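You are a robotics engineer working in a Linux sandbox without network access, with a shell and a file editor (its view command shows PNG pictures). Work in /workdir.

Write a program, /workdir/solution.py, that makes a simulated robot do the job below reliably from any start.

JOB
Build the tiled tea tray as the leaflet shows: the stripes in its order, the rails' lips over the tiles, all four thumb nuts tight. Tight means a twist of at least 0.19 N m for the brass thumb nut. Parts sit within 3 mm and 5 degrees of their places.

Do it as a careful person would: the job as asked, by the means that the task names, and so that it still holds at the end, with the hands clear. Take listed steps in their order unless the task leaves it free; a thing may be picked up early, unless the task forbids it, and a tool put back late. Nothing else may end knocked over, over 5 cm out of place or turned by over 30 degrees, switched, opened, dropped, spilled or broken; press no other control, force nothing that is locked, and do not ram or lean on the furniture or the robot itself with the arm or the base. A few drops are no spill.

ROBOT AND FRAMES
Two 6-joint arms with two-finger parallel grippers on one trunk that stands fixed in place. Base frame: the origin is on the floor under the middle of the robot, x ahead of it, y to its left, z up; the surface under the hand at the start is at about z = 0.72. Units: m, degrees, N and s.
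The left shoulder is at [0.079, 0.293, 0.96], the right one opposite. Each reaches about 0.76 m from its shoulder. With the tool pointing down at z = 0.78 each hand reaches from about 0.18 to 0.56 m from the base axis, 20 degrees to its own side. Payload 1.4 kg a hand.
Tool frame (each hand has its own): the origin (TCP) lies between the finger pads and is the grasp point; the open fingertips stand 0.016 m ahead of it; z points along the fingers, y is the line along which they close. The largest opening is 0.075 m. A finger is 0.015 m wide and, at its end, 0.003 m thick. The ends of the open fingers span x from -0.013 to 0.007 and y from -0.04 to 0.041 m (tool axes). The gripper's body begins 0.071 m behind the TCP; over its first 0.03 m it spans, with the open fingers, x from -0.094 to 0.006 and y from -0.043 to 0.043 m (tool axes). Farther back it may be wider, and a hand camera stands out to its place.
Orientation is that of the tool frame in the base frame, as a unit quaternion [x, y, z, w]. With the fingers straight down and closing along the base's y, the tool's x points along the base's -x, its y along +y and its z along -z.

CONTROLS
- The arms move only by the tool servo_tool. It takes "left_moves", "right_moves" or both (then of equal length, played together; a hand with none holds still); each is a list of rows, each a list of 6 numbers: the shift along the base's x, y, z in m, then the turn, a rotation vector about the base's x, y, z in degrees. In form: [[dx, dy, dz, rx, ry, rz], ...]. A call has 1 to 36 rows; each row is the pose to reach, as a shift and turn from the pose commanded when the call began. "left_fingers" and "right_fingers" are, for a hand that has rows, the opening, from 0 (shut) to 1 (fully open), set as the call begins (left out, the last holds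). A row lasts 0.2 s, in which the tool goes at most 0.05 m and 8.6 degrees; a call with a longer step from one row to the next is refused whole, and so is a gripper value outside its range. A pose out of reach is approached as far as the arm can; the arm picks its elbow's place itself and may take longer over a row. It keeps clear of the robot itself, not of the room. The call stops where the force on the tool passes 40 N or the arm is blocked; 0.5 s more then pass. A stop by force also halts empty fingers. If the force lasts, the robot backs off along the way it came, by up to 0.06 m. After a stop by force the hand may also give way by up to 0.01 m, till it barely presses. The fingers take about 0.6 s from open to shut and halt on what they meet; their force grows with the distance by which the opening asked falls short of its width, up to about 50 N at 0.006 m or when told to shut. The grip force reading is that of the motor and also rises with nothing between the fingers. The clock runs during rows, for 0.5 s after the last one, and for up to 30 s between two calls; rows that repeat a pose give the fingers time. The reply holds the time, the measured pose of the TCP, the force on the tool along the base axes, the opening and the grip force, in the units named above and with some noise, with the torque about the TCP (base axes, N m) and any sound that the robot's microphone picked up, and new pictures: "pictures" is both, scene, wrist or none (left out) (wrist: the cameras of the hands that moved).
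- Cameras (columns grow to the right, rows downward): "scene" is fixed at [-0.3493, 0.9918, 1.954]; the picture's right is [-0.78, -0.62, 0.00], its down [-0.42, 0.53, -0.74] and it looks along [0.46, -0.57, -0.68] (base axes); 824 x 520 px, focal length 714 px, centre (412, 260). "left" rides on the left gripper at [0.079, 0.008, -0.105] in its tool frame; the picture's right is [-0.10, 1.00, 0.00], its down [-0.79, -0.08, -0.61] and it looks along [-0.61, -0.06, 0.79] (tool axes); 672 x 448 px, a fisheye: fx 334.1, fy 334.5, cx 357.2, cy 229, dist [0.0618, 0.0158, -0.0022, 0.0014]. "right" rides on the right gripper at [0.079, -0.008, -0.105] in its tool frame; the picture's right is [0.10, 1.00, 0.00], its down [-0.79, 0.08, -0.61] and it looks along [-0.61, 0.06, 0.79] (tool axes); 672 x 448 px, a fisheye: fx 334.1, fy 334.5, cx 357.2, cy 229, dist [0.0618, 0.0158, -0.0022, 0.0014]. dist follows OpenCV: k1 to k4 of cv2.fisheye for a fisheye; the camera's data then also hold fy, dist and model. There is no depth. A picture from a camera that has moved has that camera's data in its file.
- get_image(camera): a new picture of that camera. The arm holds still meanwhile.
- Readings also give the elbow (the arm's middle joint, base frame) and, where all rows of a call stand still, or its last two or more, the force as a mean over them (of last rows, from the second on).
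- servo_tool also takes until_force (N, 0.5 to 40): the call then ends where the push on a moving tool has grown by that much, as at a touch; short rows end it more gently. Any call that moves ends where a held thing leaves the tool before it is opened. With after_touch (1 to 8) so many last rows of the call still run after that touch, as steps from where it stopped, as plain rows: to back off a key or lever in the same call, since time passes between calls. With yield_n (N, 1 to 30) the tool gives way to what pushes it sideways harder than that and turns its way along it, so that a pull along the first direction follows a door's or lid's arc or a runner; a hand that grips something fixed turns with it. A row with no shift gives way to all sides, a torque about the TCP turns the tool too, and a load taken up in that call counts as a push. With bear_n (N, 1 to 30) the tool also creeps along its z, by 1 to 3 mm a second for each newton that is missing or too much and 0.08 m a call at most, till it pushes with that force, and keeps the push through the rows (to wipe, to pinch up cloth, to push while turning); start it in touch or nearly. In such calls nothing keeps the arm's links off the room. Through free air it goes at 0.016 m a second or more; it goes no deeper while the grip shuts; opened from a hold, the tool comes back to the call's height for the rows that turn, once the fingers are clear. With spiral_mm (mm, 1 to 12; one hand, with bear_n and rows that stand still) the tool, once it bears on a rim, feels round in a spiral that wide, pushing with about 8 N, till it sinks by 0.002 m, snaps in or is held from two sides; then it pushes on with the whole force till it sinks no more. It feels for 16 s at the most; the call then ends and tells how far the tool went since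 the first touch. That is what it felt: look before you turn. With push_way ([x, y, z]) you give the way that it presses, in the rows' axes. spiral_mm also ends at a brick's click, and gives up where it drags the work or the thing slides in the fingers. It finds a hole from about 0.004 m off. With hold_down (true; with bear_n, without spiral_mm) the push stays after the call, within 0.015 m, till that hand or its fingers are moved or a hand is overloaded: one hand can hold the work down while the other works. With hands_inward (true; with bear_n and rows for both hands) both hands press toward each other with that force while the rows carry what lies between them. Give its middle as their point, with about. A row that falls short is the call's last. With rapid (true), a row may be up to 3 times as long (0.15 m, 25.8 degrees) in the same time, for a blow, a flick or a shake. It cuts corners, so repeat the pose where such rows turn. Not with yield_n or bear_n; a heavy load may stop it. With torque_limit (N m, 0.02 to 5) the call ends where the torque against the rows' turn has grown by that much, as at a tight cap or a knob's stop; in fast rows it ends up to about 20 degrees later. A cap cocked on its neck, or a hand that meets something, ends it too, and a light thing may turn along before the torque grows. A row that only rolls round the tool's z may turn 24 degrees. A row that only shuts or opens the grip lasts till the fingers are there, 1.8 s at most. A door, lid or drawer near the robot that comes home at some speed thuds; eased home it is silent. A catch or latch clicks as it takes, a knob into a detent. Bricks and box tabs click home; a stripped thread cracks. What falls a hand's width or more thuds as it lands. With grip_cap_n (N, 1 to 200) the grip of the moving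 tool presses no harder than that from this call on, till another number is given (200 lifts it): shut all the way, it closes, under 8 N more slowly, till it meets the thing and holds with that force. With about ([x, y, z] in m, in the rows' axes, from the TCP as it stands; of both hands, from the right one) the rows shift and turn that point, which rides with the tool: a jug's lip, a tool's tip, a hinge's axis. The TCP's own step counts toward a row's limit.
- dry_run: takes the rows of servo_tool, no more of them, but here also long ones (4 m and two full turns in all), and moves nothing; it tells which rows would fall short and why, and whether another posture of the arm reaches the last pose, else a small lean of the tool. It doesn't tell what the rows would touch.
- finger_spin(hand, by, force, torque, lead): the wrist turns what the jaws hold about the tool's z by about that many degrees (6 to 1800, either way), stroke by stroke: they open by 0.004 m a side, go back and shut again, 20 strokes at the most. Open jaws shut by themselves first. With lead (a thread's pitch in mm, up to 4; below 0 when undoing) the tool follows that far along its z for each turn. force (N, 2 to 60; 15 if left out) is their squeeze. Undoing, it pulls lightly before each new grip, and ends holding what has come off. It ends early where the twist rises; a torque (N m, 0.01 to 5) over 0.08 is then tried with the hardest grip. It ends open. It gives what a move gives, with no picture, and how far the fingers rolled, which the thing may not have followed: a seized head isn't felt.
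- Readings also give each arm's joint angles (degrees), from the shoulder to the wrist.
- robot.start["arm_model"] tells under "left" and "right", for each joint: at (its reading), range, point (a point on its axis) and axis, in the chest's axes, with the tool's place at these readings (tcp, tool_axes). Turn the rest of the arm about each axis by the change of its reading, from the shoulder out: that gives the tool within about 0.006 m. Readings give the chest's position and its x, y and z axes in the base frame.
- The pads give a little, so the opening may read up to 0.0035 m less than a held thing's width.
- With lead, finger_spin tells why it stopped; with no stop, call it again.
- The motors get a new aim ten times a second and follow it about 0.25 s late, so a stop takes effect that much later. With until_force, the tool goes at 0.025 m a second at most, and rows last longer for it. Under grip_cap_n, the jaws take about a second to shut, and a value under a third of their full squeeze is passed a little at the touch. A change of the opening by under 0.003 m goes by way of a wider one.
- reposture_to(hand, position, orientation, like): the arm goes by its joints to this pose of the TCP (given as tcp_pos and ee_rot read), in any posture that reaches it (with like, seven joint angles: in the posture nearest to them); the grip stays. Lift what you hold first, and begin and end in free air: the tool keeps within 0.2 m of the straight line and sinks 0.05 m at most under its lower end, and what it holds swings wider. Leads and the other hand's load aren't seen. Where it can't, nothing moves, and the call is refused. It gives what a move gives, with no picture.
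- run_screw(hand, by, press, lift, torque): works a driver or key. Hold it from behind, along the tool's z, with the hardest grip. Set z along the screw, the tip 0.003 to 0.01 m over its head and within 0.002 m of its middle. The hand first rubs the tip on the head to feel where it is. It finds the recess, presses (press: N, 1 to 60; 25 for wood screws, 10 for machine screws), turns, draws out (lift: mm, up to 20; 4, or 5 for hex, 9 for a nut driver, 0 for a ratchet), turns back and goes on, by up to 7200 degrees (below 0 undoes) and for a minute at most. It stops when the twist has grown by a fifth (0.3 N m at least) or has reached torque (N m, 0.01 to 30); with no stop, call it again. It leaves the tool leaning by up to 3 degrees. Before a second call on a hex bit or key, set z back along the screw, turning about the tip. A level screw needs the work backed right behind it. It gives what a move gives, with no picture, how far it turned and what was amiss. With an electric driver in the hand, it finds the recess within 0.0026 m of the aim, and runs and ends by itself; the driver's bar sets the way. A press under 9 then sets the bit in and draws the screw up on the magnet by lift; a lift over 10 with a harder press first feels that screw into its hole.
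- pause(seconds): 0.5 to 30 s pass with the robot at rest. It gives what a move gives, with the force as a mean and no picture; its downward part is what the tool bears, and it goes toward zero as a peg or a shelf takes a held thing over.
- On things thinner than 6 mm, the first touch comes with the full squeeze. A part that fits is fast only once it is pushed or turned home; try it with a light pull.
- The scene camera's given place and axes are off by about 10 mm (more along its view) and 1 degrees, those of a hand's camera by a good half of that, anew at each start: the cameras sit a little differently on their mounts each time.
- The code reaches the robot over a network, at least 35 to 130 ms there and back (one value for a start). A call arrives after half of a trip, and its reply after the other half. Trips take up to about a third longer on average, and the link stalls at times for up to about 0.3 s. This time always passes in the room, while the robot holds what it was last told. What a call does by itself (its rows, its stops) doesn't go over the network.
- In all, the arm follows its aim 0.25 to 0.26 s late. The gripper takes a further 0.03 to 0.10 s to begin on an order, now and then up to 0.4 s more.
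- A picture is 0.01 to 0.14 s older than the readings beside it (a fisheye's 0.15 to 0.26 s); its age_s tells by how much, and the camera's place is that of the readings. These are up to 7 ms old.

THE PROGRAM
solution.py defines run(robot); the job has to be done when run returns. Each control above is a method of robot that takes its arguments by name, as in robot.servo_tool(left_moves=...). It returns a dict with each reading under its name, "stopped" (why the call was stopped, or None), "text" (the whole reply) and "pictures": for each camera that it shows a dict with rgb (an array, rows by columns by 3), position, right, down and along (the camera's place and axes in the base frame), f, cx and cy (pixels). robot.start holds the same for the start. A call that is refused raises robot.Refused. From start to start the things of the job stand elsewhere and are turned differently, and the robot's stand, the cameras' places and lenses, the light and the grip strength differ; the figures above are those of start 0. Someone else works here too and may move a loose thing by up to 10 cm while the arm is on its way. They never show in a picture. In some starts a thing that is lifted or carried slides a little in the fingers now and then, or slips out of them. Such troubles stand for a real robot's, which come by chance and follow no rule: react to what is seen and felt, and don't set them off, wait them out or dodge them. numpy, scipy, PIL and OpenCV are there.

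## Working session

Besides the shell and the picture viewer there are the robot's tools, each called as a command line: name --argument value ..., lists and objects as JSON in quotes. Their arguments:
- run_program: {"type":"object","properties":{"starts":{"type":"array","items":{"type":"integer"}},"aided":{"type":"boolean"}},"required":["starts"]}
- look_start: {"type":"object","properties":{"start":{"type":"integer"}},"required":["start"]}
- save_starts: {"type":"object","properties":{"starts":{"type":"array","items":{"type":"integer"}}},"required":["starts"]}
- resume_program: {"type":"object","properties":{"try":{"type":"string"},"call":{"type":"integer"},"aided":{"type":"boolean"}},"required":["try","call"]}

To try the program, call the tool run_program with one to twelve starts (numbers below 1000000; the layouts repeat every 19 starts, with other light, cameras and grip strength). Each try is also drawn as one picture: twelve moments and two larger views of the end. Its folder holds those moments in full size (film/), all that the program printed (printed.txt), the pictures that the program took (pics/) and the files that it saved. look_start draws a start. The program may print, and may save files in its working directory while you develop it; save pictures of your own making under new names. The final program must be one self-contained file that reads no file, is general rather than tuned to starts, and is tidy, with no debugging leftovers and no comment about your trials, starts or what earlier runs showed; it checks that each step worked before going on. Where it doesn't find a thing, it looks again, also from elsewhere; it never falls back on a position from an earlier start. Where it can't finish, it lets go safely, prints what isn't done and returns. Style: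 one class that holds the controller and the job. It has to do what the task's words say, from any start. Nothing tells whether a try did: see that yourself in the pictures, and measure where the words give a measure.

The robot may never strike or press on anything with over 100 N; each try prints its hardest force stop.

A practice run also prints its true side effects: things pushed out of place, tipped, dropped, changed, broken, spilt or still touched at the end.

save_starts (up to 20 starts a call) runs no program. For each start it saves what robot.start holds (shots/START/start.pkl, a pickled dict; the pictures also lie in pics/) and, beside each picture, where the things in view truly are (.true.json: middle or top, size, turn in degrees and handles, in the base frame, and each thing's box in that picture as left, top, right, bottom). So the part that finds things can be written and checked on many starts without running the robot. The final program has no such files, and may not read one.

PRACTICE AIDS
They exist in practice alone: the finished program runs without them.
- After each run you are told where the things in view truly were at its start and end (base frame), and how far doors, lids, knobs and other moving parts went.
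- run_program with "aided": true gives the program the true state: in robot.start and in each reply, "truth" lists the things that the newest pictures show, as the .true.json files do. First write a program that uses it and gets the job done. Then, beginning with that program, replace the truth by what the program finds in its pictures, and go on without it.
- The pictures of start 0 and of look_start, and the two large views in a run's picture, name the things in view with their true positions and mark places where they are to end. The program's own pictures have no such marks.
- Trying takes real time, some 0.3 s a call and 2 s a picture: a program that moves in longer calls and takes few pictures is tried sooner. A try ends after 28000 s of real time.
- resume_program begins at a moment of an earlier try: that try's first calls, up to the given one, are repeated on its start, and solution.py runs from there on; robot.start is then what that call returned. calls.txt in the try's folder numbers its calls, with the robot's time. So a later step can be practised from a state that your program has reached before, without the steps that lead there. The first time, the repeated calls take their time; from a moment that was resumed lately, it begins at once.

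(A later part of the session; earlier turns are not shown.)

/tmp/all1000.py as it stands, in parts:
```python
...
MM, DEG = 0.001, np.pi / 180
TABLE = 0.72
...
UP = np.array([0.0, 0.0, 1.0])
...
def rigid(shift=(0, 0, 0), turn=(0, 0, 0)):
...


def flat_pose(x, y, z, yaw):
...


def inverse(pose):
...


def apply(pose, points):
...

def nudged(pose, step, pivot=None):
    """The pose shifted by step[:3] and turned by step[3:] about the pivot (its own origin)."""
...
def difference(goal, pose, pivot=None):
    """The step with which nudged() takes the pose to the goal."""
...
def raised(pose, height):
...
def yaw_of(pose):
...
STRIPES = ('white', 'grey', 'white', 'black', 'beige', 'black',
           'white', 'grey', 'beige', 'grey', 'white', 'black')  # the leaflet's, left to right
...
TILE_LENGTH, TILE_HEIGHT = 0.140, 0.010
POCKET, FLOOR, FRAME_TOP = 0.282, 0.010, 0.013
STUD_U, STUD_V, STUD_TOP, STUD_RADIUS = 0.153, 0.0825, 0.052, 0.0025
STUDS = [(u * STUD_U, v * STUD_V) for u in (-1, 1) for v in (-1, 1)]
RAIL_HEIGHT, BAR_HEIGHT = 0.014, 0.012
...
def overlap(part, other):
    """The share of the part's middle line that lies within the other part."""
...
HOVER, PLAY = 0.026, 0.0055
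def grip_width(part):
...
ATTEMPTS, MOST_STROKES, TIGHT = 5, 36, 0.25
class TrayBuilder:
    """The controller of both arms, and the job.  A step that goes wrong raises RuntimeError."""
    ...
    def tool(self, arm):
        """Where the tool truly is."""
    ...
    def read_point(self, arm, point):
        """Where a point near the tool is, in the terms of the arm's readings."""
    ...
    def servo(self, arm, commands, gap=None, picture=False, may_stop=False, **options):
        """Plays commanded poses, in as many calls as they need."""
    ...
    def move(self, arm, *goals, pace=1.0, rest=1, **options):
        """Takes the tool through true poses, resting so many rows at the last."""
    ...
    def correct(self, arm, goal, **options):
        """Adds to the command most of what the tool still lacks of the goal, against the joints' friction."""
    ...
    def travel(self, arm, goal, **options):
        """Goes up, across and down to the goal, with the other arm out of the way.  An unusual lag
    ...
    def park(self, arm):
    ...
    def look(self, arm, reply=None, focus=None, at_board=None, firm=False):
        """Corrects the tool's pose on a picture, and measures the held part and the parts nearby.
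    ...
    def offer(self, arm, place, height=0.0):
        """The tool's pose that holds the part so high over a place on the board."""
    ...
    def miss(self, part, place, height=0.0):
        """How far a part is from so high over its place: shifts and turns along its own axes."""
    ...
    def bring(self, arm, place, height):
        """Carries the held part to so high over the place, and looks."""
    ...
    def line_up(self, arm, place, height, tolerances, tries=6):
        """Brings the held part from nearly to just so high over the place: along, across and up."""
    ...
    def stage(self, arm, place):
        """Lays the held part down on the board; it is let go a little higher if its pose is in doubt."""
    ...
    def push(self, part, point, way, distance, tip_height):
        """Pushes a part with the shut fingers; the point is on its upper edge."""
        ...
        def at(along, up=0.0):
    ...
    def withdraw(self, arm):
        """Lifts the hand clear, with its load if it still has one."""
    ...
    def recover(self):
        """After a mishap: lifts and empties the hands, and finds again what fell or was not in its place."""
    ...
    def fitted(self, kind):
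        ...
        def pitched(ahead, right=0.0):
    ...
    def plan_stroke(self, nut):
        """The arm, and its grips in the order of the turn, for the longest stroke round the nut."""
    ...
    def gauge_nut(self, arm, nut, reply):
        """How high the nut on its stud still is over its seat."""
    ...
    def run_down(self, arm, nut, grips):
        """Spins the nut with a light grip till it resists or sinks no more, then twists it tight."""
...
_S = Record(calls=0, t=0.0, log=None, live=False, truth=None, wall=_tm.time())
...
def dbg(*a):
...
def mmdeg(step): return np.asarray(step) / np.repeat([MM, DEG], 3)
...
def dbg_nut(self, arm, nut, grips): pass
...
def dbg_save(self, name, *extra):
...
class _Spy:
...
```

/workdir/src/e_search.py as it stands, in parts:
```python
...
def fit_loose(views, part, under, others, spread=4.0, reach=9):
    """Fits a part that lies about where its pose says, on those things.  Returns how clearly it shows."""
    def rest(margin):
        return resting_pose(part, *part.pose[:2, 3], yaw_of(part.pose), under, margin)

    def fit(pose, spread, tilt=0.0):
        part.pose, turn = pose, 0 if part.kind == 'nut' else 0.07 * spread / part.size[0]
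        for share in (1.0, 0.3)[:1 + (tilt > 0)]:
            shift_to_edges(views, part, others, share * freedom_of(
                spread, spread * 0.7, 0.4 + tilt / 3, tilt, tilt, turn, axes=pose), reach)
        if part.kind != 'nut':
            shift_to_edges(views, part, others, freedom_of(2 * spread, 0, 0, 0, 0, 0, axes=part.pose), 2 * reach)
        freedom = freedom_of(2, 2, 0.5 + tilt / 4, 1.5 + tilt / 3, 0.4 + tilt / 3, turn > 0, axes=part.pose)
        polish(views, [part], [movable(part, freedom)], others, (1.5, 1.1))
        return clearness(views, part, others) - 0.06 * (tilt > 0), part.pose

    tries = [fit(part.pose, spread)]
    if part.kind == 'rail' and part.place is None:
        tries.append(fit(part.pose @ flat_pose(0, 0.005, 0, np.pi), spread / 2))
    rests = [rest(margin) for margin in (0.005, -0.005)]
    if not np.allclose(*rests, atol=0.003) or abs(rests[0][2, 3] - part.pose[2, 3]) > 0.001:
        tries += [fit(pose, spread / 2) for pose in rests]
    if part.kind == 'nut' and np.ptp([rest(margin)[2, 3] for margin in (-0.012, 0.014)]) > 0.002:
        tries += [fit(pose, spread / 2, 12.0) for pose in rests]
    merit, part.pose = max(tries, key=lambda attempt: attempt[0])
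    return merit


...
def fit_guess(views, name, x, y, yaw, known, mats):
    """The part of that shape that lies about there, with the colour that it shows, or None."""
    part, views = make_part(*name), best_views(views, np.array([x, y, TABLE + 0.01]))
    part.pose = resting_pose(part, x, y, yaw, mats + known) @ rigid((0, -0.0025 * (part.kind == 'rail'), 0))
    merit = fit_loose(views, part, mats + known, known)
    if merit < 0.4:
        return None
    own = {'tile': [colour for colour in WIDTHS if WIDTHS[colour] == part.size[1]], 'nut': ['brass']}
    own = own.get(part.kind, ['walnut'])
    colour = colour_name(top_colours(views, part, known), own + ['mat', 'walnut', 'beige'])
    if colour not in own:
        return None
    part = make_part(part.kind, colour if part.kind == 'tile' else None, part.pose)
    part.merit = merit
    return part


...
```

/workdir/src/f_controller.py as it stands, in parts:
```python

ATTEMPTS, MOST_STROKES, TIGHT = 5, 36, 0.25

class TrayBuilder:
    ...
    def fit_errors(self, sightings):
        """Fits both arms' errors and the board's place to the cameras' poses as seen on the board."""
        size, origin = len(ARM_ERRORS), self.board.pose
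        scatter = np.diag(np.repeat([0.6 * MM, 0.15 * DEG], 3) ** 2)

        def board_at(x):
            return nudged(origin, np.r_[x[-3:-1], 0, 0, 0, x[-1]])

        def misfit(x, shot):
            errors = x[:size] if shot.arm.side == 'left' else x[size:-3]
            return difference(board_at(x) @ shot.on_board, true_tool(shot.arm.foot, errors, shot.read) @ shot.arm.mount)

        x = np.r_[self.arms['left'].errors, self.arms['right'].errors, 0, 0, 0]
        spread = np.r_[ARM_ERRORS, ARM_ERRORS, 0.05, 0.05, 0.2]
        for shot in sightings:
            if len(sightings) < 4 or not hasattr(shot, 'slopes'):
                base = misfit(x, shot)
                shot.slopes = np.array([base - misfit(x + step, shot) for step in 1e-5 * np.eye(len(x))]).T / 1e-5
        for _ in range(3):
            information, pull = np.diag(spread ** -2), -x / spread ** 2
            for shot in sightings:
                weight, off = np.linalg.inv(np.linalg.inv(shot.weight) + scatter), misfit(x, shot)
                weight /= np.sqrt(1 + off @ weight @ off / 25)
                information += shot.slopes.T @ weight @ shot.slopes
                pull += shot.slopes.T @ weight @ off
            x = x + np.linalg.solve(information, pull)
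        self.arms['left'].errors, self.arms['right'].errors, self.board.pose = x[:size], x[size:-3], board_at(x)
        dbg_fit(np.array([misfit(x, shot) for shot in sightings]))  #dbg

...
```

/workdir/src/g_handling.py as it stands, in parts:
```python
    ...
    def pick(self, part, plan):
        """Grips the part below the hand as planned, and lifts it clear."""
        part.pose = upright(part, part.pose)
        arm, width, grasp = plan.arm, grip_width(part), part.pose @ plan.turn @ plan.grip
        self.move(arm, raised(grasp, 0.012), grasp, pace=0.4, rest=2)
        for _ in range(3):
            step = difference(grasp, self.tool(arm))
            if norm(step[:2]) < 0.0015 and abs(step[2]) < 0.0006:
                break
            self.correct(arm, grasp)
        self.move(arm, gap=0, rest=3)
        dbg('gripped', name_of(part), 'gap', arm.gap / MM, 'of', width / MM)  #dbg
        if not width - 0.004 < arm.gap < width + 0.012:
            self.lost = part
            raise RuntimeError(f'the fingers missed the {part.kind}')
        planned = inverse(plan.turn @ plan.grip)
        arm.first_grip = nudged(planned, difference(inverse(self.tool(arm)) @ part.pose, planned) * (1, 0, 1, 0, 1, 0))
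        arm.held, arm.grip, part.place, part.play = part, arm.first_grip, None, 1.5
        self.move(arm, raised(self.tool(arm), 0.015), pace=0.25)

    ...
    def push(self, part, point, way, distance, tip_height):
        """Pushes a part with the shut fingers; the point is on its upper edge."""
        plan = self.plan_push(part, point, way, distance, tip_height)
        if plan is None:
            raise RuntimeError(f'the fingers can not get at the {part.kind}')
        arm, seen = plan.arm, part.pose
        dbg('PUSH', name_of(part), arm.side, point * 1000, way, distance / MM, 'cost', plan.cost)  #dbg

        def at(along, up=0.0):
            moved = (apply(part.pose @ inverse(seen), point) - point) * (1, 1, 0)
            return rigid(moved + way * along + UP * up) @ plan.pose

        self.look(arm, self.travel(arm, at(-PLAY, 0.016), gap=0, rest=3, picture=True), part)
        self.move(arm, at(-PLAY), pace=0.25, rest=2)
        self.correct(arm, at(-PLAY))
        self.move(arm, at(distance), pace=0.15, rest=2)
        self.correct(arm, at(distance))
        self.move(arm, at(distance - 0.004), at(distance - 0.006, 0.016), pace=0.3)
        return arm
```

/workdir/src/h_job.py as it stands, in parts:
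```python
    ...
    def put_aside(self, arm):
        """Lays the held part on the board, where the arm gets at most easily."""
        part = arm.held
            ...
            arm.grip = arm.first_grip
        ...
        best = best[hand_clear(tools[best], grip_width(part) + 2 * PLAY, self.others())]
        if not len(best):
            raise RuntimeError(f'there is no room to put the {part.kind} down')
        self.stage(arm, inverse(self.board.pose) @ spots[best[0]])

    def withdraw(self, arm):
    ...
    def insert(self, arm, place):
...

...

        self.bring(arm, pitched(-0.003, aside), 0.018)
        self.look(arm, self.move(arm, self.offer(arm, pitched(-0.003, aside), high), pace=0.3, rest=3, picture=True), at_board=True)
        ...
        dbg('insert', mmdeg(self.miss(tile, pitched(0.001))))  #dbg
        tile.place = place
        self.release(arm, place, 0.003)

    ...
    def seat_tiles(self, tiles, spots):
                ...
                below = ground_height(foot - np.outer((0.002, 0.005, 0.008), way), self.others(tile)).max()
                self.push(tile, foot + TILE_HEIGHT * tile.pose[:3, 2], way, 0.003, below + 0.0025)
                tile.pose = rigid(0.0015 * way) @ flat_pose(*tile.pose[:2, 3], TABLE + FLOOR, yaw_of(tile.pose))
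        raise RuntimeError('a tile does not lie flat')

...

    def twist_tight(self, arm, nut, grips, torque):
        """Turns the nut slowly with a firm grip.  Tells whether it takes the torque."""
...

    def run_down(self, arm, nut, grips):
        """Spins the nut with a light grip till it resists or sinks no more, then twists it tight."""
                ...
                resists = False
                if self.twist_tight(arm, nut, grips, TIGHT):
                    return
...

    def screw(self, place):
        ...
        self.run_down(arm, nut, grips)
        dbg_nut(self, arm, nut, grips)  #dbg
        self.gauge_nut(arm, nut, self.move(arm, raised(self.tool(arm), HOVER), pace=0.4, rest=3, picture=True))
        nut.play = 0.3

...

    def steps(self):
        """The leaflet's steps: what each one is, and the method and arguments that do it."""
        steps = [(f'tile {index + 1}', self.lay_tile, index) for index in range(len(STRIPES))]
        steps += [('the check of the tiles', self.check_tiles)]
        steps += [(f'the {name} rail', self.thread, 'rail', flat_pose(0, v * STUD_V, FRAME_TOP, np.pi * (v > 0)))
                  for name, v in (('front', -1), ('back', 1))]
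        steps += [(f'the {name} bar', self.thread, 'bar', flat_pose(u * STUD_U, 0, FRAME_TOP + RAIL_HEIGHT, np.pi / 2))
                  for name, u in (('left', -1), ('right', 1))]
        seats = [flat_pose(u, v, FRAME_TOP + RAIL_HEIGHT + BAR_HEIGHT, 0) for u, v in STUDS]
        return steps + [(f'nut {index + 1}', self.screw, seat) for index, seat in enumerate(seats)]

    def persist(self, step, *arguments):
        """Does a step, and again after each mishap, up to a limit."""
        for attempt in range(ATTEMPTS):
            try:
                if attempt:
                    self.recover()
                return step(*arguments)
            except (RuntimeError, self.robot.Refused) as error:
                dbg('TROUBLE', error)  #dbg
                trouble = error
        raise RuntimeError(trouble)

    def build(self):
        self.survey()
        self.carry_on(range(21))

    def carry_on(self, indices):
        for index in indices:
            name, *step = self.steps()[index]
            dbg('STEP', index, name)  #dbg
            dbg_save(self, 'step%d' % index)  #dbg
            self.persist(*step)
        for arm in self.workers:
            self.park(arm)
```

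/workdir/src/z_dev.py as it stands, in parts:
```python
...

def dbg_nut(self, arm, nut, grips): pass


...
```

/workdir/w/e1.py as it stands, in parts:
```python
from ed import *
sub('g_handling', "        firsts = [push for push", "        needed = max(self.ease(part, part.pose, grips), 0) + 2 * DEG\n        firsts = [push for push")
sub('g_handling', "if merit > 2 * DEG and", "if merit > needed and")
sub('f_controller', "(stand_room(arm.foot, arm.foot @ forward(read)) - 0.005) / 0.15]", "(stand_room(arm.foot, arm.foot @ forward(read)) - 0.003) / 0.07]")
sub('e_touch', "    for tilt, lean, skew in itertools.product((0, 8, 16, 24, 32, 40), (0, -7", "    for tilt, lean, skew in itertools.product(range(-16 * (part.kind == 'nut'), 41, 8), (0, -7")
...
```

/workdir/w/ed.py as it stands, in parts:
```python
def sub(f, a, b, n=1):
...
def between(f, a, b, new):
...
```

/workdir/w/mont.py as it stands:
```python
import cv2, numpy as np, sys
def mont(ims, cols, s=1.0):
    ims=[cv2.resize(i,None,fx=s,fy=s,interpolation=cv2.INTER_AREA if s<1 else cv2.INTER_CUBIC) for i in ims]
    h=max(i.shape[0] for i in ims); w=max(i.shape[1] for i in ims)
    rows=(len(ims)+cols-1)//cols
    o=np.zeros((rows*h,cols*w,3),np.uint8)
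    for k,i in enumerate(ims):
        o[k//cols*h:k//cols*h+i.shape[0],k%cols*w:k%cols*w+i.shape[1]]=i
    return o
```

```bash
cd /workdir; for s in 81 87 88 91 93; do echo == $s; grep -h -E "^.{0,14}(insert|TILE)" runs/014_start$s/log.txt | cut -c1-110 | paste - - | awk '{$1=$1};1' | cut -c1-170; done
```

```text
== 81
39 159.2 insert [-0.4 -0.2 1.5 -0.0 0.4 0.2] 41 162.8 TILE 0 merit 0.87 [0.3 -0.2 0.0 0.0 0.0 0.2]
50 180.8 insert [-0.5 0.2 0.4 0.0 0.4 0.0] 52 184.4 TILE 1 merit 0.79 [0.4 0.4 0.0 0.0 0.0 0.1]
69 212.7 insert [3.1 -0.7 0.4 -0.2 -2.2 -0.4] 71 215.7 TILE 2 merit 0.86 [3.9 -0.9 0.0 0.0 0.0 -0.5]
101 289.3 insert [-1.2 0.1 0.3 -0.2 0.6 -0.3] 103 292.5 TILE 3 merit 0.69 [-0.7 0.1 0.0 0.0 0.0 -0.1]
113 312.8 insert [-0.3 -0.7 0.1 0.0 0.4 -0.0] 115 316.4 TILE 4 merit 0.88 [0.6 -0.7 0.0 0.0 0.0 0.1]
129 342.6 insert [2.0 -0.5 1.8 -0.3 -0.4 0.4] 131 345.9 TILE 5 merit 0.69 [5.1 -0.2 0.0 0.0 0.0 0.3]
165 424.4 insert [2.6 -0.3 1.9 0.1 -0.8 -0.3] 167 427.7 TILE 6 merit 0.86 [3.3 -0.4 0.0 0.0 0.0 -0.3]
188 477.3 insert [-0.0 -0.2 1.0 0.2 0.2 -0.3] 190 481.1 TILE 7 merit 0.81 [0.7 -0.2 0.0 0.0 0.0 -0.1]
212 532.0 insert [1.5 0.7 0.9 0.0 -1.5 0.2] 214 535.3 TILE 8 merit 0.84 [2.6 0.6 0.0 0.0 0.0 0.1]
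247 611.3 insert [0.1 -0.6 -0.8 0.2 -0.1 -0.2] 249 615.1 TILE 9 merit 0.85 [0.1 -0.4 0.0 0.0 0.0 -0.1]
260 640.0 insert [-0.7 0.2 0.6 -0.1 0.3 -0.0] 262 644.2 TILE 10 merit 0.86 [0.7 -0.4 0.0 0.0 0.0 0.0]
295 739.0 insert [-3.1 0.5 2.8 -0.0 0.9 0.3] 297 742.2 TILE 11 merit 0.72 [-3.8 0.0 0.0 0.0 0.0 -0.1]
== 87
39 162.2 insert [-0.4 0.2 1.1 -0.4 0.4 0.0] 41 165.9 TILE 0 merit 0.89 [0.5 0.4 0.0 0.0 0.0 0.1]
55 190.2 insert [2.8 0.1 0.1 0.0 -2.3 0.0] 57 193.4 TILE 1 merit 0.58 [6.9 0.0 -0.4 0.2 -0.5 0.1]
82 267.2 insert [-0.1 0.6 0.2 -0.1 -0.4 0.1] 84 270.6 TILE 2 merit 0.82 [0.4 0.3 0.0 0.0 0.0 0.2]
95 294.1 insert [0.8 0.2 1.3 -0.2 -0.6 -0.4] 97 297.4 TILE 3 merit 0.75 [0.6 0.9 0.0 0.0 0.0 0.2]
109 321.0 insert [-0.2 0.2 0.3 0.1 -0.1 0.2] 111 324.2 TILE 4 merit 0.86 [0.5 0.2 0.0 0.0 0.0 0.2]
125 349.6 insert [0.2 0.1 -1.3 -0.2 -0.7 0.0] 127 353.4 TILE 5 merit 0.65 [0.5 0.2 0.0 0.0 0.0 0.7]
141 380.0 insert [0.6 -0.3 -0.5 0.0 -0.0 0.2] 143 383.8 TILE 6 merit 0.89 [0.5 -0.2 0.0 0.0 0.0 0.1]
153 407.3 insert [-0.5 -0.2 -0.5 0.1 -0.1 -0.2] 155 411.0 TILE 7 merit 0.91 [0.1 -1.2 0.0 0.0 0.0 -0.3]
174 465.0 insert [-0.4 0.4 -0.1 -0.1 0.0 0.1] 176 468.4 TILE 8 merit 0.85 [0.8 0.2 0.0 0.0 0.0 0.3]
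201 533.0 insert [-0.3 0.5 1.4 -0.2 1.0 -0.2] 203 536.3 TILE 9 merit 0.90 [0.8 0.1 0.0 0.0 0.0 0.1]
257 671.7 insert [0.4 -0.7 -0.1 -0.2 0.2 0.1] 259 675.3 TILE 10 merit 0.90 [-0.6 -0.9 0.0 0.0 0.0 0.1]
294 780.7 insert [0.3 -1.3 -0.6 -0.4 0.3 0.1] 296 784.0 TILE 11 merit 0.78 [-0.6 -1.4 0.0 0.0 0.0 0.1]
== 88
38 158.6 insert [-0.8 0.0 1.4 0.1 0.1 0.2] 40 161.8 TILE 0 merit 0.91 [0.5 0.5 0.0 0.0 0.0 0.1]
53 187.3 insert [1.7 0.1 0.3 -0.0 -0.2 0.0] 55 190.3 TILE 1 merit 0.76 [-1.0 0.3 0.0 0.0 0.0 -0.0]
64 209.5 insert [-0.5 -0.8 0.8 0.1 0.1 0.0] 66 212.8 TILE 2 merit 0.92 [0.7 -0.8 0.0 0.0 0.0 0.0]
77 236.2 insert [-0.3 0.4 2.2 -0.0 0.0 -0.2] 79 239.4 TILE 3 merit 0.79 [-0.7 0.1 0.0 0.0 0.0 0.2]
89 260.2 insert [-0.4 0.3 0.3 0.0 0.1 0.0] 91 263.4 TILE 4 merit 0.89 [0.7 0.3 0.0 0.0 0.0 0.2]
115 311.9 insert [1.6 0.3 1.0 -0.2 -1.4 -0.5] 117 315.2 TILE 5 merit 0.71 [5.7 0.6 0.0 0.0 0.0 0.1]
146 382.8 insert [-0.5 0.5 0.5 -0.2 -0.1 -0.1] 148 386.1 TILE 6 merit 0.93 [0.7 0.5 0.0 0.0 0.0 0.2]
160 409.0 insert [1.5 0.4 2.0 0.1 -1.0 0.0] 162 412.3 TILE 7 merit 0.57 [5.5 0.4 0.0 0.0 0.0 0.1]
190 490.6 insert [2.5 -0.7 2.3 -0.0 -0.4 0.1] 192 493.9 TILE 8 merit 0.82 [3.4 -0.6 0.0 0.0 0.0 0.0]
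233 593.8 insert [1.6 0.3 1.3 0.1 -1.4 0.0] 235 597.2 TILE 9 merit 0.68 [0.5 1.3 9.9 0.3 -0.3 0.3]
265 680.8 insert [-0.5 0.3 0.0 -0.2 0.2 -0.1] 267 684.1 TILE 9 merit 0.91 [-0.0 0.4 0.0 0.0 0.0 -0.1]
282 715.2 insert [1.9 -0.3 2.8 0.2 -0.5 0.2] 284 718.5 TILE 10 merit 0.87 [3.9 -0.7 0.0 0.0 0.0 0.1]
331 855.9 insert [-0.1 0.6 -1.3 -0.3 0.3 -0.1] 333 859.8 TILE 11 merit 0.73 [-0.6 0.5 0.0 0.0 0.0 -0.1]
== 91
39 162.6 insert [-0.5 0.1 0.2 -0.1 0.1 -0.2] 41 165.8 TILE 0 merit 0.94 [0.4 0.5 0.0 0.0 0.0 -0.0]
51 185.0 insert [-0.3 -0.4 1.6 0.1 0.4 0.3] 53 188.5 TILE 1 merit 0.83 [0.3 0.5 0.0 0.0 0.0 0.6]
69 216.4 insert [2.6 0.0 0.6 -0.2 -1.9 -0.1] 71 219.7 TILE 2 merit 0.92 [3.1 0.0 0.0 0.0 0.0 -0.1]
111 312.0 insert [-0.9 0.6 1.4 -0.1 -0.1 -0.2] 113 315.2 TILE 3 merit 0.77 [-0.4 0.7 0.0 0.0 0.0 0.0]
123 335.9 insert [-0.3 -0.3 0.2 -0.0 0.1 0.4] 125 339.1 TILE 4 merit 0.90 [0.5 -0.1 0.0 0.0 0.0 0.4]
135 360.3 insert [1.5 -0.5 2.6 0.1 0.2 -0.4] 137 363.7 TILE 5 merit 0.56 [5.8 -1.3 -0.9 0.3 -0.5 0.1]
190 531.6 insert [2.0 -1.8 2.0 -0.5 -1.0 -0.3] 192 535.0 TILE 6 merit 0.91 [3.3 -1.6 0.0 0.0 0.0 -0.4]
268 720.6 insert [-0.4 0.0 1.8 -0.1 -0.6 0.2] 270 724.0 TILE 7 merit 0.82 [0.8 -0.2 0.0 0.0 0.0 0.7]
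285 752.0 insert [1.9 -0.5 1.0 -0.2 -0.4 -0.0] 287 755.3 TILE 8 merit 0.60 [1.5 -0.5 0.0 0.0 0.0 0.0]
310 817.8 insert [0.5 -0.8 2.0 0.1 -0.0 -0.1] 312 821.1 TILE 9 merit 0.89 [0.7 -0.8 0.0 0.0 0.0 -0.2]
337 883.9 insert [0.1 0.2 0.0 0.4 -0.3 0.1] 339 887.4 TILE 10 merit 0.89 [-0.8 0.1 0.0 0.0 0.0 0.2]
== 93
40 165.5 insert [-0.5 0.3 1.8 -0.2 0.4 0.1] 42 169.1 TILE 0 merit 0.91 [0.4 0.5 0.0 0.0 0.0 0.0]
55 192.6 insert [-0.1 -0.3 -0.1 -0.2 -0.1 -0.0] 57 195.9 TILE 1 merit 0.89 [0.5 -0.4 0.0 0.0 0.0 -0.1]
72 220.8 insert [3.5 -2.1 1.5 -0.3 -1.6 -0.3] 74 224.4 TILE 2 merit 0.92 [4.6 -1.7 1.6 -0.3 -1.3 -0.5]
113 316.3 insert [2.1 -1.4 1.0 -0.3 -1.0 -0.0] 115 320.1 TILE 3 merit 0.47 [6.1 -2.1 -0.9 -2.3 -0.3 -0.1]
138 372.5 insert [2.8 -0.7 2.3 -0.1 -0.8 0.0] 140 376.2 TILE 4 merit 0.88 [3.8 -0.6 0.0 0.0 0.0 -0.1]
198 513.0 insert [1.4 -0.1 0.3 -0.1 -2.1 0.0] 200 516.9 TILE 5 merit 0.72 [3.1 0.2 0.0 0.0 0.0 0.0]
227 595.9 insert [-0.3 -0.6 -0.2 -0.3 -0.2 -0.2] 229 600.0 TILE 6 merit 0.91 [0.4 -0.2 0.0 0.0 0.0 -0.3]
268 742.6 insert [1.1 -0.1 1.7 0.3 0.1 -0.2] 270 746.0 TILE 7 merit 0.79 [0.0 -0.6 0.0 0.0 0.0 -0.1]
286 779.5 insert [-0.3 0.2 -0.2 -0.1 0.2 -0.3] 288 783.4 TILE 8 merit 0.84 [-0.4 0.2 0.0 0.0 0.0 -0.3]
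317 872.5 insert [-0.6 0.8 1.4 -0.1 0.5 -0.0] 319 876.0 TILE 9 merit 0.84 [0.3 0.6 0.0 0.0 0.0 -0.1]
```

```bash
cd /workdir; grep -n -i -E "torque|moment|nut" w/mock.py | cut -c1-220; cat build.py; cat w/ed.py; grep -h -A1 -B1 TWIST runs/014_start{76,78,79,80,82,90}/log.txt | grep -E "TWIST" | cut -c1-150
```

```text
12:            r[k+'_tcp_pos']=P[:3,3]; r[k+'_ee_rot']=np.r_[unit(v)*np.sin(a/2),np.cos(a/2)]; r[k+'_finger_gap']=s.gap[k]; r[k+'_force']=[0,0,0]; r[k+'_moment']=[0,0,0]; r[k+'_finger_force']=0
29:                if CHECK and not arm.held and not hand_clear((arm.fix@tool)[None],min(s.gap[side],k.get(side+'_fingers',1)*.075)+.003*(s.gap[side]>.01),[t for t in s.b.others() if t.kind!='nut' and t.kind!='tile' or 0
39:                        if k.get('torque_limit') and p.kind=='nut':
41:                            if p.pose[2,3]-z<1e-4: stopped='torque'
43:            elif k.get('torque_limit'): stopped='torque'
import sys,glob,re
final='--final' in sys.argv
s=''.join(open(f).read() for f in sorted(glob.glob('/workdir/src/[a-y]_*.py')))
if final:
    s=''.join(l for l in s.splitlines(True) if not l.rstrip().endswith('#dbg'))
    assert 'dbg' not in s
else:
    s+=open('/workdir/src/z_dev.py').read()
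    for a in sys.argv[1:]:
        if a.endswith('.py'): s+='\n'+open(a).read()
        else: s+='\n'+a+'\n'
compile(s,'solution.py','exec')
open('/workdir/solution.py','w').write(s); print(len(s.splitlines()),'lines')
def sub(f, a, b, n=1):
    f='/workdir/src/'+f+('' if f.endswith('.py') else '.py')
    s=open(f).read(); assert s.count(a)>=1, (f,a); assert n==0 or s.count(a)==n, (f,a,s.count(a)); open(f,'w').write(s.replace(a,b))
def between(f, a, b, new):
    f='/workdir/src/'+f+('' if f.endswith('.py') else '.py')
    s=open(f).read(); assert s.count(a)==1,(a,s.count(a)); i=s.index(a); j=len(s) if b is None else s.index(b,i+1); open(f,'w').write(s[:i]+new+s[j:])
 182  559.3 TWIST 0.25 stopped in row 3 (left hand): the torque grew by the amount asked; the commanded pose is now the measured one [0.08, -0.02, -0.
 228  694.2 TWIST 0.25 None [0.1, 0.12, 0.02]
 240  733.9 TWIST 0.25 stopped in row 16 (right hand): the torque grew by the amount asked; the commanded pose is now the measured one [0.01, 0.04, -0
 245  744.8 TWIST 0.35 stopped in row 14 (right hand): the torque grew by the amount asked; the commanded pose is now the measured one [-0.03, 0.05, -
 250  759.6 TWIST 0.50 stopped in row 23 (right hand): the torque grew by the amount asked; the commanded pose is now the measured one [0.08, 0.05, -0
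 255  776.7 TWIST 0.70 None [0.03, -0.02, 0.5]
 260  792.1 TWIST 1.00 None [0.16, 0.05, 0.5]
 190  588.8 TWIST 0.25 stopped in row 6 (left hand): the torque grew by the amount asked; the commanded pose is now the measured one [0.19, 0.01, -0.0
 243  748.5 TWIST 0.25 None [0.4, 0.09, 0.06]
 255  781.4 TWIST 0.25 stopped in row 3 (right hand): the torque grew by the amount asked; the commanded pose is now the measured one [-0.02, 0.03, -0
 260  788.2 TWIST 0.35 stopped in row 4 (right hand): the torque grew by the amount asked; the commanded pose is now the measured one [0.05, 0.01, 0.0
 265  805.6 TWIST 0.50 stopped in row 32 (right hand): the torque grew by the amount asked; the commanded pose is now the measured one [0.02, -0.06, 0
 270  822.9 TWIST 0.70 None [0.05, 0.08, 0.51]
 275  837.7 TWIST 1.00 None [-0.09, -0.11, 0.39]
 210  612.8 TWIST 0.25 stopped in row 8 (left hand): the torque grew by the amount asked; the commanded pose is now the measured one [-0.15, 0.01, 0.0
 266  777.0 TWIST 0.25 stopped in row 4 (right hand): the torque grew by the amount asked; the commanded pose is now the measured one [0.05, 0.0, -0.0
 271  786.0 TWIST 0.35 stopped in row 9 (right hand): the torque grew by the amount asked; the commanded pose is now the measured one [0.0, -0.02, 0.0
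 276  797.7 TWIST 0.50 stopped in row 19 (right hand): the torque grew by the amount asked; the commanded pose is now the measured one [0.11, 0.0, -0.
 281  813.6 TWIST 0.70 None [0.13, 0.07, 0.35]
 286  829.3 TWIST 1.00 None [0.13, 0.06, 0.41]
 208  652.7 TWIST 0.25 stopped in row 12 (left hand): the torque grew by the amount asked; the commanded pose is now the measured one [0.02, 0.03, -0.
 260  811.5 TWIST 0.25 stopped in row 16 (right hand): the torque grew by the amount asked; the commanded pose is now the measured one [0.11, 0.03, -0
 184  558.3 TWIST 0.25 stopped in row 25 (left hand): the torque grew by the amount asked; the commanded pose is now the measured one [-0.11, 0.04, 0.
 233  706.8 TWIST 0.25 stopped in row 9 (right hand): the torque grew by the amount asked; the commanded pose is now the measured one [-0.08, -0.09, -
 188  601.8 TWIST 0.25 stopped in row 15 (left hand): the torque grew by the amount asked; the commanded pose is now the measured one [0.08, -0.07, -0
 238  759.6 TWIST 0.25 stopped in row 8 (right hand): the torque grew by the amount asked; the commanded pose is now the measured one [0.0, -0.04, -0.
```

```bash
cd /workdir/w; cat > e20.py <<'EOF'
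from ed import *
between('h_job', "        self.bring(arm, pitched(-0.003, aside), 0.018)", "        tile.place = place\n", '''        def far_end():
            """How far the tile's far lower edge is beyond the pocket's wall, and how high over its floor."""
            x, _, z = apply(inverse(self.board.pose @ place) @ tile.pose, (far * TILE_LENGTH / 2, 0, 0))
            return far * x - TILE_LENGTH / 2 - MM, z

        self.bring(arm, pitched(-0.004, aside), 0.018)
        self.look(arm, self.move(arm, self.offer(arm, pitched(-0.004, aside), high), pace=0.3, rest=3, picture=True), at_board=True)
        for _ in range(3):
            self.line_up(arm, pitched(-0.004), high, (1.5, 0.7, 1.6))
            for _ in range(5):
                if far_end()[1] > 0.0008:
                    self.correct(arm, self.offer(arm, pitched(-0.004), -MM))
                    dbg('down', np.array(far_end()) / MM)  #dbg
            ahead = far * (self.board.pose @ place)[:3, 0] * (0.002 - far_end()[0])
            commands = [rigid(ahead * k / 4) @ arm.command for k in (1, 2, 3, 4, 4)]
            self.look(arm, self.servo(arm, commands, picture=True), firm=True)
            self.line_up(arm, pitched(0.001), 0.0003, (1.4, 0.9, 1.8), 3)
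            dbg('insert', mmdeg(self.miss(tile, pitched(0.001))), np.array(far_end()) / MM)  #dbg
            if far_end()[0] < 0.0014:
                break
''')
sub('h_job', '''                self.push(tile, foot + TILE_HEIGHT * tile.pose[:3, 2], way, 0.003, below + 0.0025)
                tile.pose = rigid(0.0015 * way) @ flat_pose(*tile.pose[:2, 3], TABLE + FLOOR, yaw_of(tile.pose))
''', '''                distance = np.clip(difference(self.board.pose @ tile.place, tile.pose)[:3] @ way, MM, 0.01)
                self.push(tile, foot + TILE_HEIGHT * tile.pose[:3, 2], way, distance + 0.002, below + 0.0025)
                tile.pose = rigid(0.7 * distance * way) @ flat_pose(*tile.pose[:2, 3], TABLE + FLOOR, yaw_of(tile.pose))
''')
sub('g_handling', '''        self.correct(arm, at(distance))
        self.move(arm, at(distance - 0.004), at(distance - 0.006, 0.016), pace=0.3)
        return arm
''', '''        for _ in range(3):
            if difference(at(distance), self.tool(arm))[:3] @ way > MM:
                self.correct(arm, at(distance))
        self.move(arm, at(distance - 0.004), at(distance - 0.006, 0.016), pace=0.3)
''')
sub('e_search', '''    if not np.allclose(*rests, atol=0.003) or abs(rests[0][2, 3] - part.pose[2, 3]) > 0.001:
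''', '''    if part.place is None and (not np.allclose(*rests, atol=0.003) or abs(rests[0][2, 3] - part.pose[2, 3]) > 0.001):
''')
sub('e_search', '''    """The part of that shape that lies about there, with the colour that it shows, or None."""
''', '''    """The part of that shape that lies about there, with the colour that it shows, or None.
    One that seems to lie squarely on its like must show more clearly, as the edges may be the lower one's."""
''')
sub('e_search', '''    part.merit = merit
    return part
''', '''    sunk = Record(size=part.size, pose=raised(part.pose, -part.size[2]))
    part.merit = merit - 0.2 * any(overlap(sunk, other) > 0.5 for other in known
                                   if (other.kind, other.colour) == (part.kind, part.colour))
    return part if part.merit > 0.4 else None
''')
sub('f_controller', "ATTEMPTS, MOST_STROKES, TIGHT = 5, 36, 0.25", """ATTEMPTS, MOST_STROKES = 7, 36
TIGHT, TWIST_MARGIN = 0.19, 0.11  # N m; the margin is for the joints' friction in the reading""")
between('h_job', "    def twist_tight(", "    def run_down(", '''    def twist(self, arm, nut):
        """Turns the hand a step clockwise round the nut.  Returns the torque that it then bears."""
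        pivot = self.read_point(arm, nut.pose[:3, 3])
        commands = [nudged(arm.command, np.r_[0, 0, 0, -angle * DEG * UP], pivot) for angle in (3, 6, 6, 6)]
        return self.servo(arm, commands)[f'{arm.side}_moment'][2]

    def twist_tight(self, arm, nut, grips):
        """Turns the nut step by step with a firm grip.  Tells whether it takes enough torque: once
        with the whole margin, or steadily with half of it while the fingers slip."""
        start = nut.pose @ grips[max(len(grips) // 2 - 4, 0)]
        self.move(arm, start, rest=2)
        self.correct(arm, start)
        idle, spare = np.clip(self.twist(arm, nut), 0.03, 0.12), [-TIGHT]
        self.move(arm, gap=0, grip_cap_n=40, rest=4)
        while len(spare) < min(11, 1.6 * len(grips) - 1) and spare[-1] < TWIST_MARGIN:
            spare.append(self.twist(arm, nut) - idle - TIGHT)
        dbg('TWIST idle', idle, np.array(spare[1:]) * 100 + 19)  #dbg
        self.move(arm, gap=grip_width(nut) + 0.008, grip_cap_n=200, rest=3)
        return spare[-1] >= TWIST_MARGIN or min(spare[-4:]) > TWIST_MARGIN / 2

''')
sub('h_job', "if self.twist_tight(arm, nut, grips, TIGHT):", "if self.twist_tight(arm, nut, grips):")
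sub('h_job', "        dbg_nut(self, arm, nut, grips)  #dbg\n", "")
EOF
python e20.py; sed -n 1,60p mock.py | cut -c1-260
```

```text
"kinematic stand-in: checks control flow and planning only.  python w/mock.py world.pkl [steps] [quiet]"
from lib import *
import lib
G=vars(lib)
class Mock:
    class Refused(Exception): pass
    def __init__(s,b): s.b=b; s.cmd={k:a.command for k,a in b.arms.items()}; s.gap={k:a.gap for k,a in b.arms.items()}; s.t=0; s.n=0; s.pics=0
    def reply(s,text='',pic=None,stopped=None):
        r=dict(stopped=stopped,text=text,t=s.t,pictures={})
        for k,P in s.cmd.items():
            v=cv2.Rodrigues(P[:3,:3])[0].ravel(); a=norm(v)
            r[k+'_tcp_pos']=P[:3,3]; r[k+'_ee_rot']=np.r_[unit(v)*np.sin(a/2),np.cos(a/2)]; r[k+'_finger_gap']=s.gap[k]; r[k+'_force']=[0,0,0]; r[k+'_moment']=[0,0,0]; r[k+'_finger_force']=0
            if pic: r['pictures'][k]=dict(rgb=np.full((448,672,3),128,np.uint8),f=334.,fy=334.,cx=336,cy=224,dist=[.06,.015,0,0])
        s.n+=1; s.pics+=bool(pic); S.calls=s.n; S.t=s.t
        return r
    def servo_tool(s,**k):
        stopped=None
        for side in SIDES:
            rows=k.get(side+'_moves')
            if rows is None: continue
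            assert 0<len(rows)<=36
            P0=prev=s.cmd[side]; m=3 if k.get('rapid') else 1
            for row in rows:
                P=nudged(P0,np.array(row)*np.repeat([1,DEG],3)); d=difference(P,prev); prev=P
                if norm(d[:3])>.05*m or norm(d[3:])>8.6*DEG*m: raise s.Refused('step %s'%mmdeg(d))
                arm=s.b.arms[side]
                if joint_room(backward(inverse(arm.foot)@P))<-8.1*DEG: print('OOR row')
                tool=true_tool(arm.foot,arm.errors,P)
                if CHECK and not arm.held and not hand_clear((arm.fix@tool)[None],min(s.gap[side],k.get(side+'_fingers',1)*.075)+.003*(s.gap[side]>.01),[t for t in s.b.others() if t.kind!='nut' and t.kind!='tile' or 0])[0]: print('HIT?',s.n,where(tool))
            s.cmd[side]=P; s.t+=.2*len(rows)+.6
            if side+'_fingers' in k:
                g=k[side+'_fingers']*.075; tool=true_tool(arm.foot,arm.errors,P); tip=apply(arm.fix@tool,(0,0,TIP-.002))
                if side+'_fingers' in k and len(rows)>2: tip0=apply(arm.fix@true_tool(arm.foot,arm.errors,P0),(0,0,TIP-.002))
                else: tip0=tip
                for p in s.b.parts:
                    q=apply(inverse(p.pose),tip0)
                    if abs(q[0])<p.size[0]/2 and abs(q[1])<.006 and 0<q[2]<p.size[2] and s.gap[side]>grip_width(p)-.002:
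                        g=max(g,grip_width(p)-.0007)
                        if k.get('torque_limit') and p.kind=='nut':
                            z=(s.b.board.pose@p.place)[2,3]; p.pose=raised(p.pose,-min(.0006,p.pose[2,3]-z))
                            if p.pose[2,3]-z<1e-4: stopped='torque'
                s.gap[side]=g
            elif k.get('torque_limit'): stopped='torque'
        return s.reply(pic=k.get('pictures'),stopped=stopped)
CHECK=os.environ.get('CHECK')
def fit_loose(views,part,*a,**k): return .8
def polish(views,parts,free,*a,**k): return np.eye(sum(f[1].shape[1] for f in free))
G.update(clearness=lambda *a:.8,fit_loose=fit_loose,fit_seated=lambda *a:.8,register=lambda *a:.8,polish=polish,shift_to_edges=lambda *a,**k:None,measure=lambda *a:None,dbg_look=lambda *a:None,dbg_servo=lambda *a:None,mask_hand=lambda *a:None,mask_part=lambda 
def _again(self,part): part.pose=resting_pose(part,*part.pose[:2,3],yaw_of(part.pose),self.others(part))
TrayBuilder.find_again=_again
def world(path):
    st=pickle.load(open(path,'rb')); st=st[1] if isinstance(st,tuple) else st
    b=TrayBuilder.__new__(TrayBuilder); vars(b).update(st); b.lost=None
    for i,p in enumerate(b.parts):
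        b.parts[i]=make_part(p.kind,p.colour,p.pose); b.parts[i].place=getattr(p,'place',None)
    for a in b.arms.values(): a.sure_fix=a.fix=np.eye(4)
    b.board=make_part('board',pose=b.board.pose); b.robot=Mock(b); return b
if __name__=='__main__':
    S.log=True
    b=world(sys.argv[1]); t=time.time()
```

```bash
cd /workdir/w; cat > e21.py <<'EOF'
from ed import *
sub('h_job', '''        if not len(best):
            raise RuntimeError(f'there is no room to put the {part.kind} down')
        self.stage(arm, inverse(self.board.pose) @ spots[best[0]])
''', '''        if len(best):
            self.stage(arm, inverse(self.board.pose) @ spots[best[0]])
        else:
            self.put_back(arm)

    def put_back(self, arm):
        """Lays the held part down where it was picked up."""
        self.travel(arm, raised(arm.picked_at, 0.003), rest=3, may_stop=True)
        arm.held = None
        self.withdraw(arm)
''')
sub('g_handling', '''        arm.held, arm.grip, part.place, part.play = part, arm.first_grip, None, 1.5
''', '''        arm.held, arm.grip, arm.picked_at, part.place, part.play = part, arm.first_grip, self.tool(arm), None, 1.5
''')
between('h_job', "    def steps(self):", None, '''    def steps(self):
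        """The leaflet's steps: what each one is, and the method and arguments that do it."""
        steps = [('the survey of the kit', self.survey)]
        steps += [(f'tile {index + 1}', self.lay_tile, index) for index in range(len(STRIPES))]
        steps += [('the check of the tiles', self.check_tiles)]
        steps += [(f'the {name} rail', self.thread, 'rail', flat_pose(0, v * STUD_V, FRAME_TOP, np.pi * (v > 0)))
                  for name, v in (('front', -1), ('back', 1))]
        steps += [(f'the {name} bar', self.thread, 'bar', flat_pose(u * STUD_U, 0, FRAME_TOP + RAIL_HEIGHT, np.pi / 2))
                  for name, u in (('left', -1), ('right', 1))]
        seats = [flat_pose(u, v, FRAME_TOP + RAIL_HEIGHT + BAR_HEIGHT, 0) for u, v in STUDS]
        return steps + [(f'nut {index + 1}', self.screw, seat) for index, seat in enumerate(seats)]

    def persist(self, step, *arguments):
        """Does a step, and again after each mishap, up to a limit.  Returns the last mishap if all fail."""
        mishap = None
        for _ in range(ATTEMPTS):
            try:
                if mishap:
                    self.recover()
                step(*arguments)
                return None
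            except (RuntimeError, self.robot.Refused) as error:
                dbg('TROUBLE', error)  #dbg
                mishap = error
        return mishap

    def retire(self, arm):
        """Lays down what the hand still holds, and takes it out of the way."""
        if arm.held:
            self.withdraw(arm)
        if arm.held:
            self.put_back(arm)
        self.park(arm)

    def build(self):
        """Does the job, or as much of it as can be done, and ends with the hands empty and clear."""
        steps = self.steps()
        for index, (_, *step) in enumerate(steps):
            dbg('STEP', index, _)  #dbg
            dbg_save(self, 'step%d' % index)  #dbg
            mishap = self.persist(*step)
            if mishap:
                print(f'Gave up, as {mishap}.  Not done:', ', '.join(name for name, *_ in steps[index:]))
                break
        else:
            print('The tray is built.')
        for arm in self.workers:
            self.lost = None
            if self.persist(self.retire, arm):
                print(f'The {arm.side} hand could not be taken out of the way.')


def run(robot):
    TrayBuilder(robot).build()
''')
EOF
python e21.py; sed -n 60,80p mock.py; cat lib.py | head -20
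```

```text
    b=world(sys.argv[1]); t=time.time()
    try: b.carry_on(eval(sys.argv[2]) if len(sys.argv)>2 else range(21))
    finally: print('calls',b.robot.n,'pics',b.robot.pics,'sim',b.robot.t,'cpu',time.time()-t)
import sys,glob,pickle,json,time,os
sys.path.insert(0,'/workdir/w')
_src=''.join(open(_f).read() for _f in sorted(glob.glob('/workdir/src/[a-z]_*.py'))); open('/tmp/all%d.py'%os.getuid(),'w').write(_src)
exec(compile(_src,'/tmp/all%d.py'%os.getuid(),'exec'))
from mont import mont
from geo import load, truth
np.set_printoptions(suppress=True,precision=2,linewidth=190)
def show_rgb(view,gain=150):
    return (255*np.clip(balanced(view,view.image)[...,::-1]*np.array([.72,1,1.18])*gain/255,0,1)**.75).astype(np.uint8)
def draw(view,parts,scale=1,others=(),gain=150,mask=True):
    im=show_rgb(view,gain)
    if mask:
        cs,_=cv2.findContours(view.clear,cv2.RETR_LIST,cv2.CHAIN_APPROX_NONE); cv2.drawContours(im,cs,-1,(255,120,0),1)
    im=cv2.resize(im,None,fx=scale,fy=scale,interpolation=cv2.INTER_CUBIC)
    for p in parts:
        e=measure(view,p,[q for q in (*parts,*others) if q is not p],3)
        if e is None: continue
        w,_=agreement(e,1.3)
        for u,k in zip(project(view,e.points),w):
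            cv2.circle(im,tuple(np.round(((u+.5)*scale-.5)*16).astype(int).tolist()),int(14+5*scale),(0,255,0) if k>.35 else (0,0,255),-1,cv2.LINE_AA,4)
```

```bash
cd /workdir/w; cat > e22.py <<'EOF'
from ed import *
sub('h_job', '''        if arm.held:
            self.withdraw(arm)
        if arm.held:
            self.put_back(arm)
''', '''        self.withdraw(arm)
        if arm.held:
            self.put_back(arm)
''')
sub('z_dev', "def dbg_nut(self, arm, nut, grips): pass\n", '''def _carry_on(self, indices):
    for index in indices:
        name, *step = self.steps()[index]
        dbg('STEP', index, name); dbg_save(self, 'step%d' % index)
        m = self.persist(*step)
        if m: raise m
TrayBuilder.carry_on = _carry_on
''')
s=open('mock.py').read()
s=s.replace("r[k+'_moment']=[0,0,0]","r[k+'_moment']=[0,0,.4*(.02<s.gap[k]<.026)]").replace("else range(21)","else range(1,22)")
open('mock.py','w').write(s)
EOF
python e22.py; cd ..; cat > w/x10.py <<'EOF'
_keep = _Spy.keep
def _capped(self, name, k, r):
    _keep(self, name, k, r)
    if _S.t > 2200: raise SystemError('time cap')
_Spy.keep = _capped


def MAIN(b):
    b.build()
    nuts = b.fitted('nut')
    if len(nuts) == 4 and _S.t < 1750:
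        for nut in sorted(nuts, key=lambda n: n.place[1, 3])[:2]:
            dbg('RECHECK', nut.place[:2, 3] * 1000)
            arm, grips = b.plan_stroke(nut)
            middle = grips[len(grips) // 2]
            b.gauge_nut(arm, nut, b.travel(arm, raised(nut.pose @ middle, 0.016), gap=grip_width(nut) + 2 * PLAY, rest=3, picture=True))
            b.move(arm, nut.pose @ middle, pace=0.3)
            b.twist_tight(arm, nut, grips)
            b.move(arm, raised(b.tool(arm), HOVER), pace=0.4)
        for arm in b.workers: b.park(arm)
EOF
ls w/world*.pkl | tr '\n' ' '; OMP_NUM_THREADS=1 timeout 400 python w/mock.py w/world5.pkl > /tmp/m5.txt 2>&1; grep -E "STEP|TROUBLE|TWIST|calls|Error" /tmp/m5.txt | cut -c1-100 | tail -32; grep -E "down|insert" /tmp/m5.txt | head -5
```

```text
w/world0.pkl w/world1.pkl w/world10.pkl w/world11.pkl w/world12.pkl w/world13.pkl w/world15.pkl w/world16.pkl w/world17.pkl w/world2.pkl w/world3.pkl w/world4.pkl w/world5.pkl w/world7.pkl w/world8.pkl w/world9.pkl    0    0.0 STEP 1 tile 1
  12   18.6 STEP 2 tile 2
  24   37.6 STEP 3 tile 3
  36   57.6 STEP 4 tile 4
  48   76.8 STEP 5 tile 5
  60   96.8 STEP 6 tile 6
  72  118.0 STEP 7 tile 7
  84  138.0 STEP 8 tile 8
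  96  157.8 STEP 9 tile 9
 108  178.6 STEP 10 tile 10
 120  200.6 STEP 11 tile 11
 132  222.6 STEP 12 tile 12
 157  272.2 STEP 13 the check of the tiles
 161  288.0 STEP 14 the front rail
 187  356.8 STEP 15 the back rail
 203  401.6 STEP 16 the left bar
 228  467.0 STEP 17 the right bar
 244  507.0 STEP 18 nut 1
 296  638.8 TWIST idle 0.03 [37.0]
 298  641.6 STEP 19 nut 2
 351  778.0 TWIST idle 0.03 [37.0]
 353  780.8 STEP 20 nut 3
 397  890.4 TWIST idle 0.03 [37.0]
 399  893.2 STEP 21 nut 4
 442  999.8 TWIST idle 0.03 [37.0]
calls 444 pics 228 sim 1002.6000000000031 cpu 56.460257053375244
   8   13.2 down [-4.9 0.2]
  10   15.8 insert [0.4 -0.0 0.3 0.0 -0.0 -0.0] [0.4 0.3]
  20   32.2 down [-4.9 0.2]
  22   34.8 insert [0.4 -0.0 0.3 0.0 -0.0 -0.0] [0.4 0.3]
  32   52.2 down [-4.9 0.2]
```

```bash
cd /workdir; python build.py w/x10.py; cp -r src /tmp/src_015
```

```text
2383 lines
```

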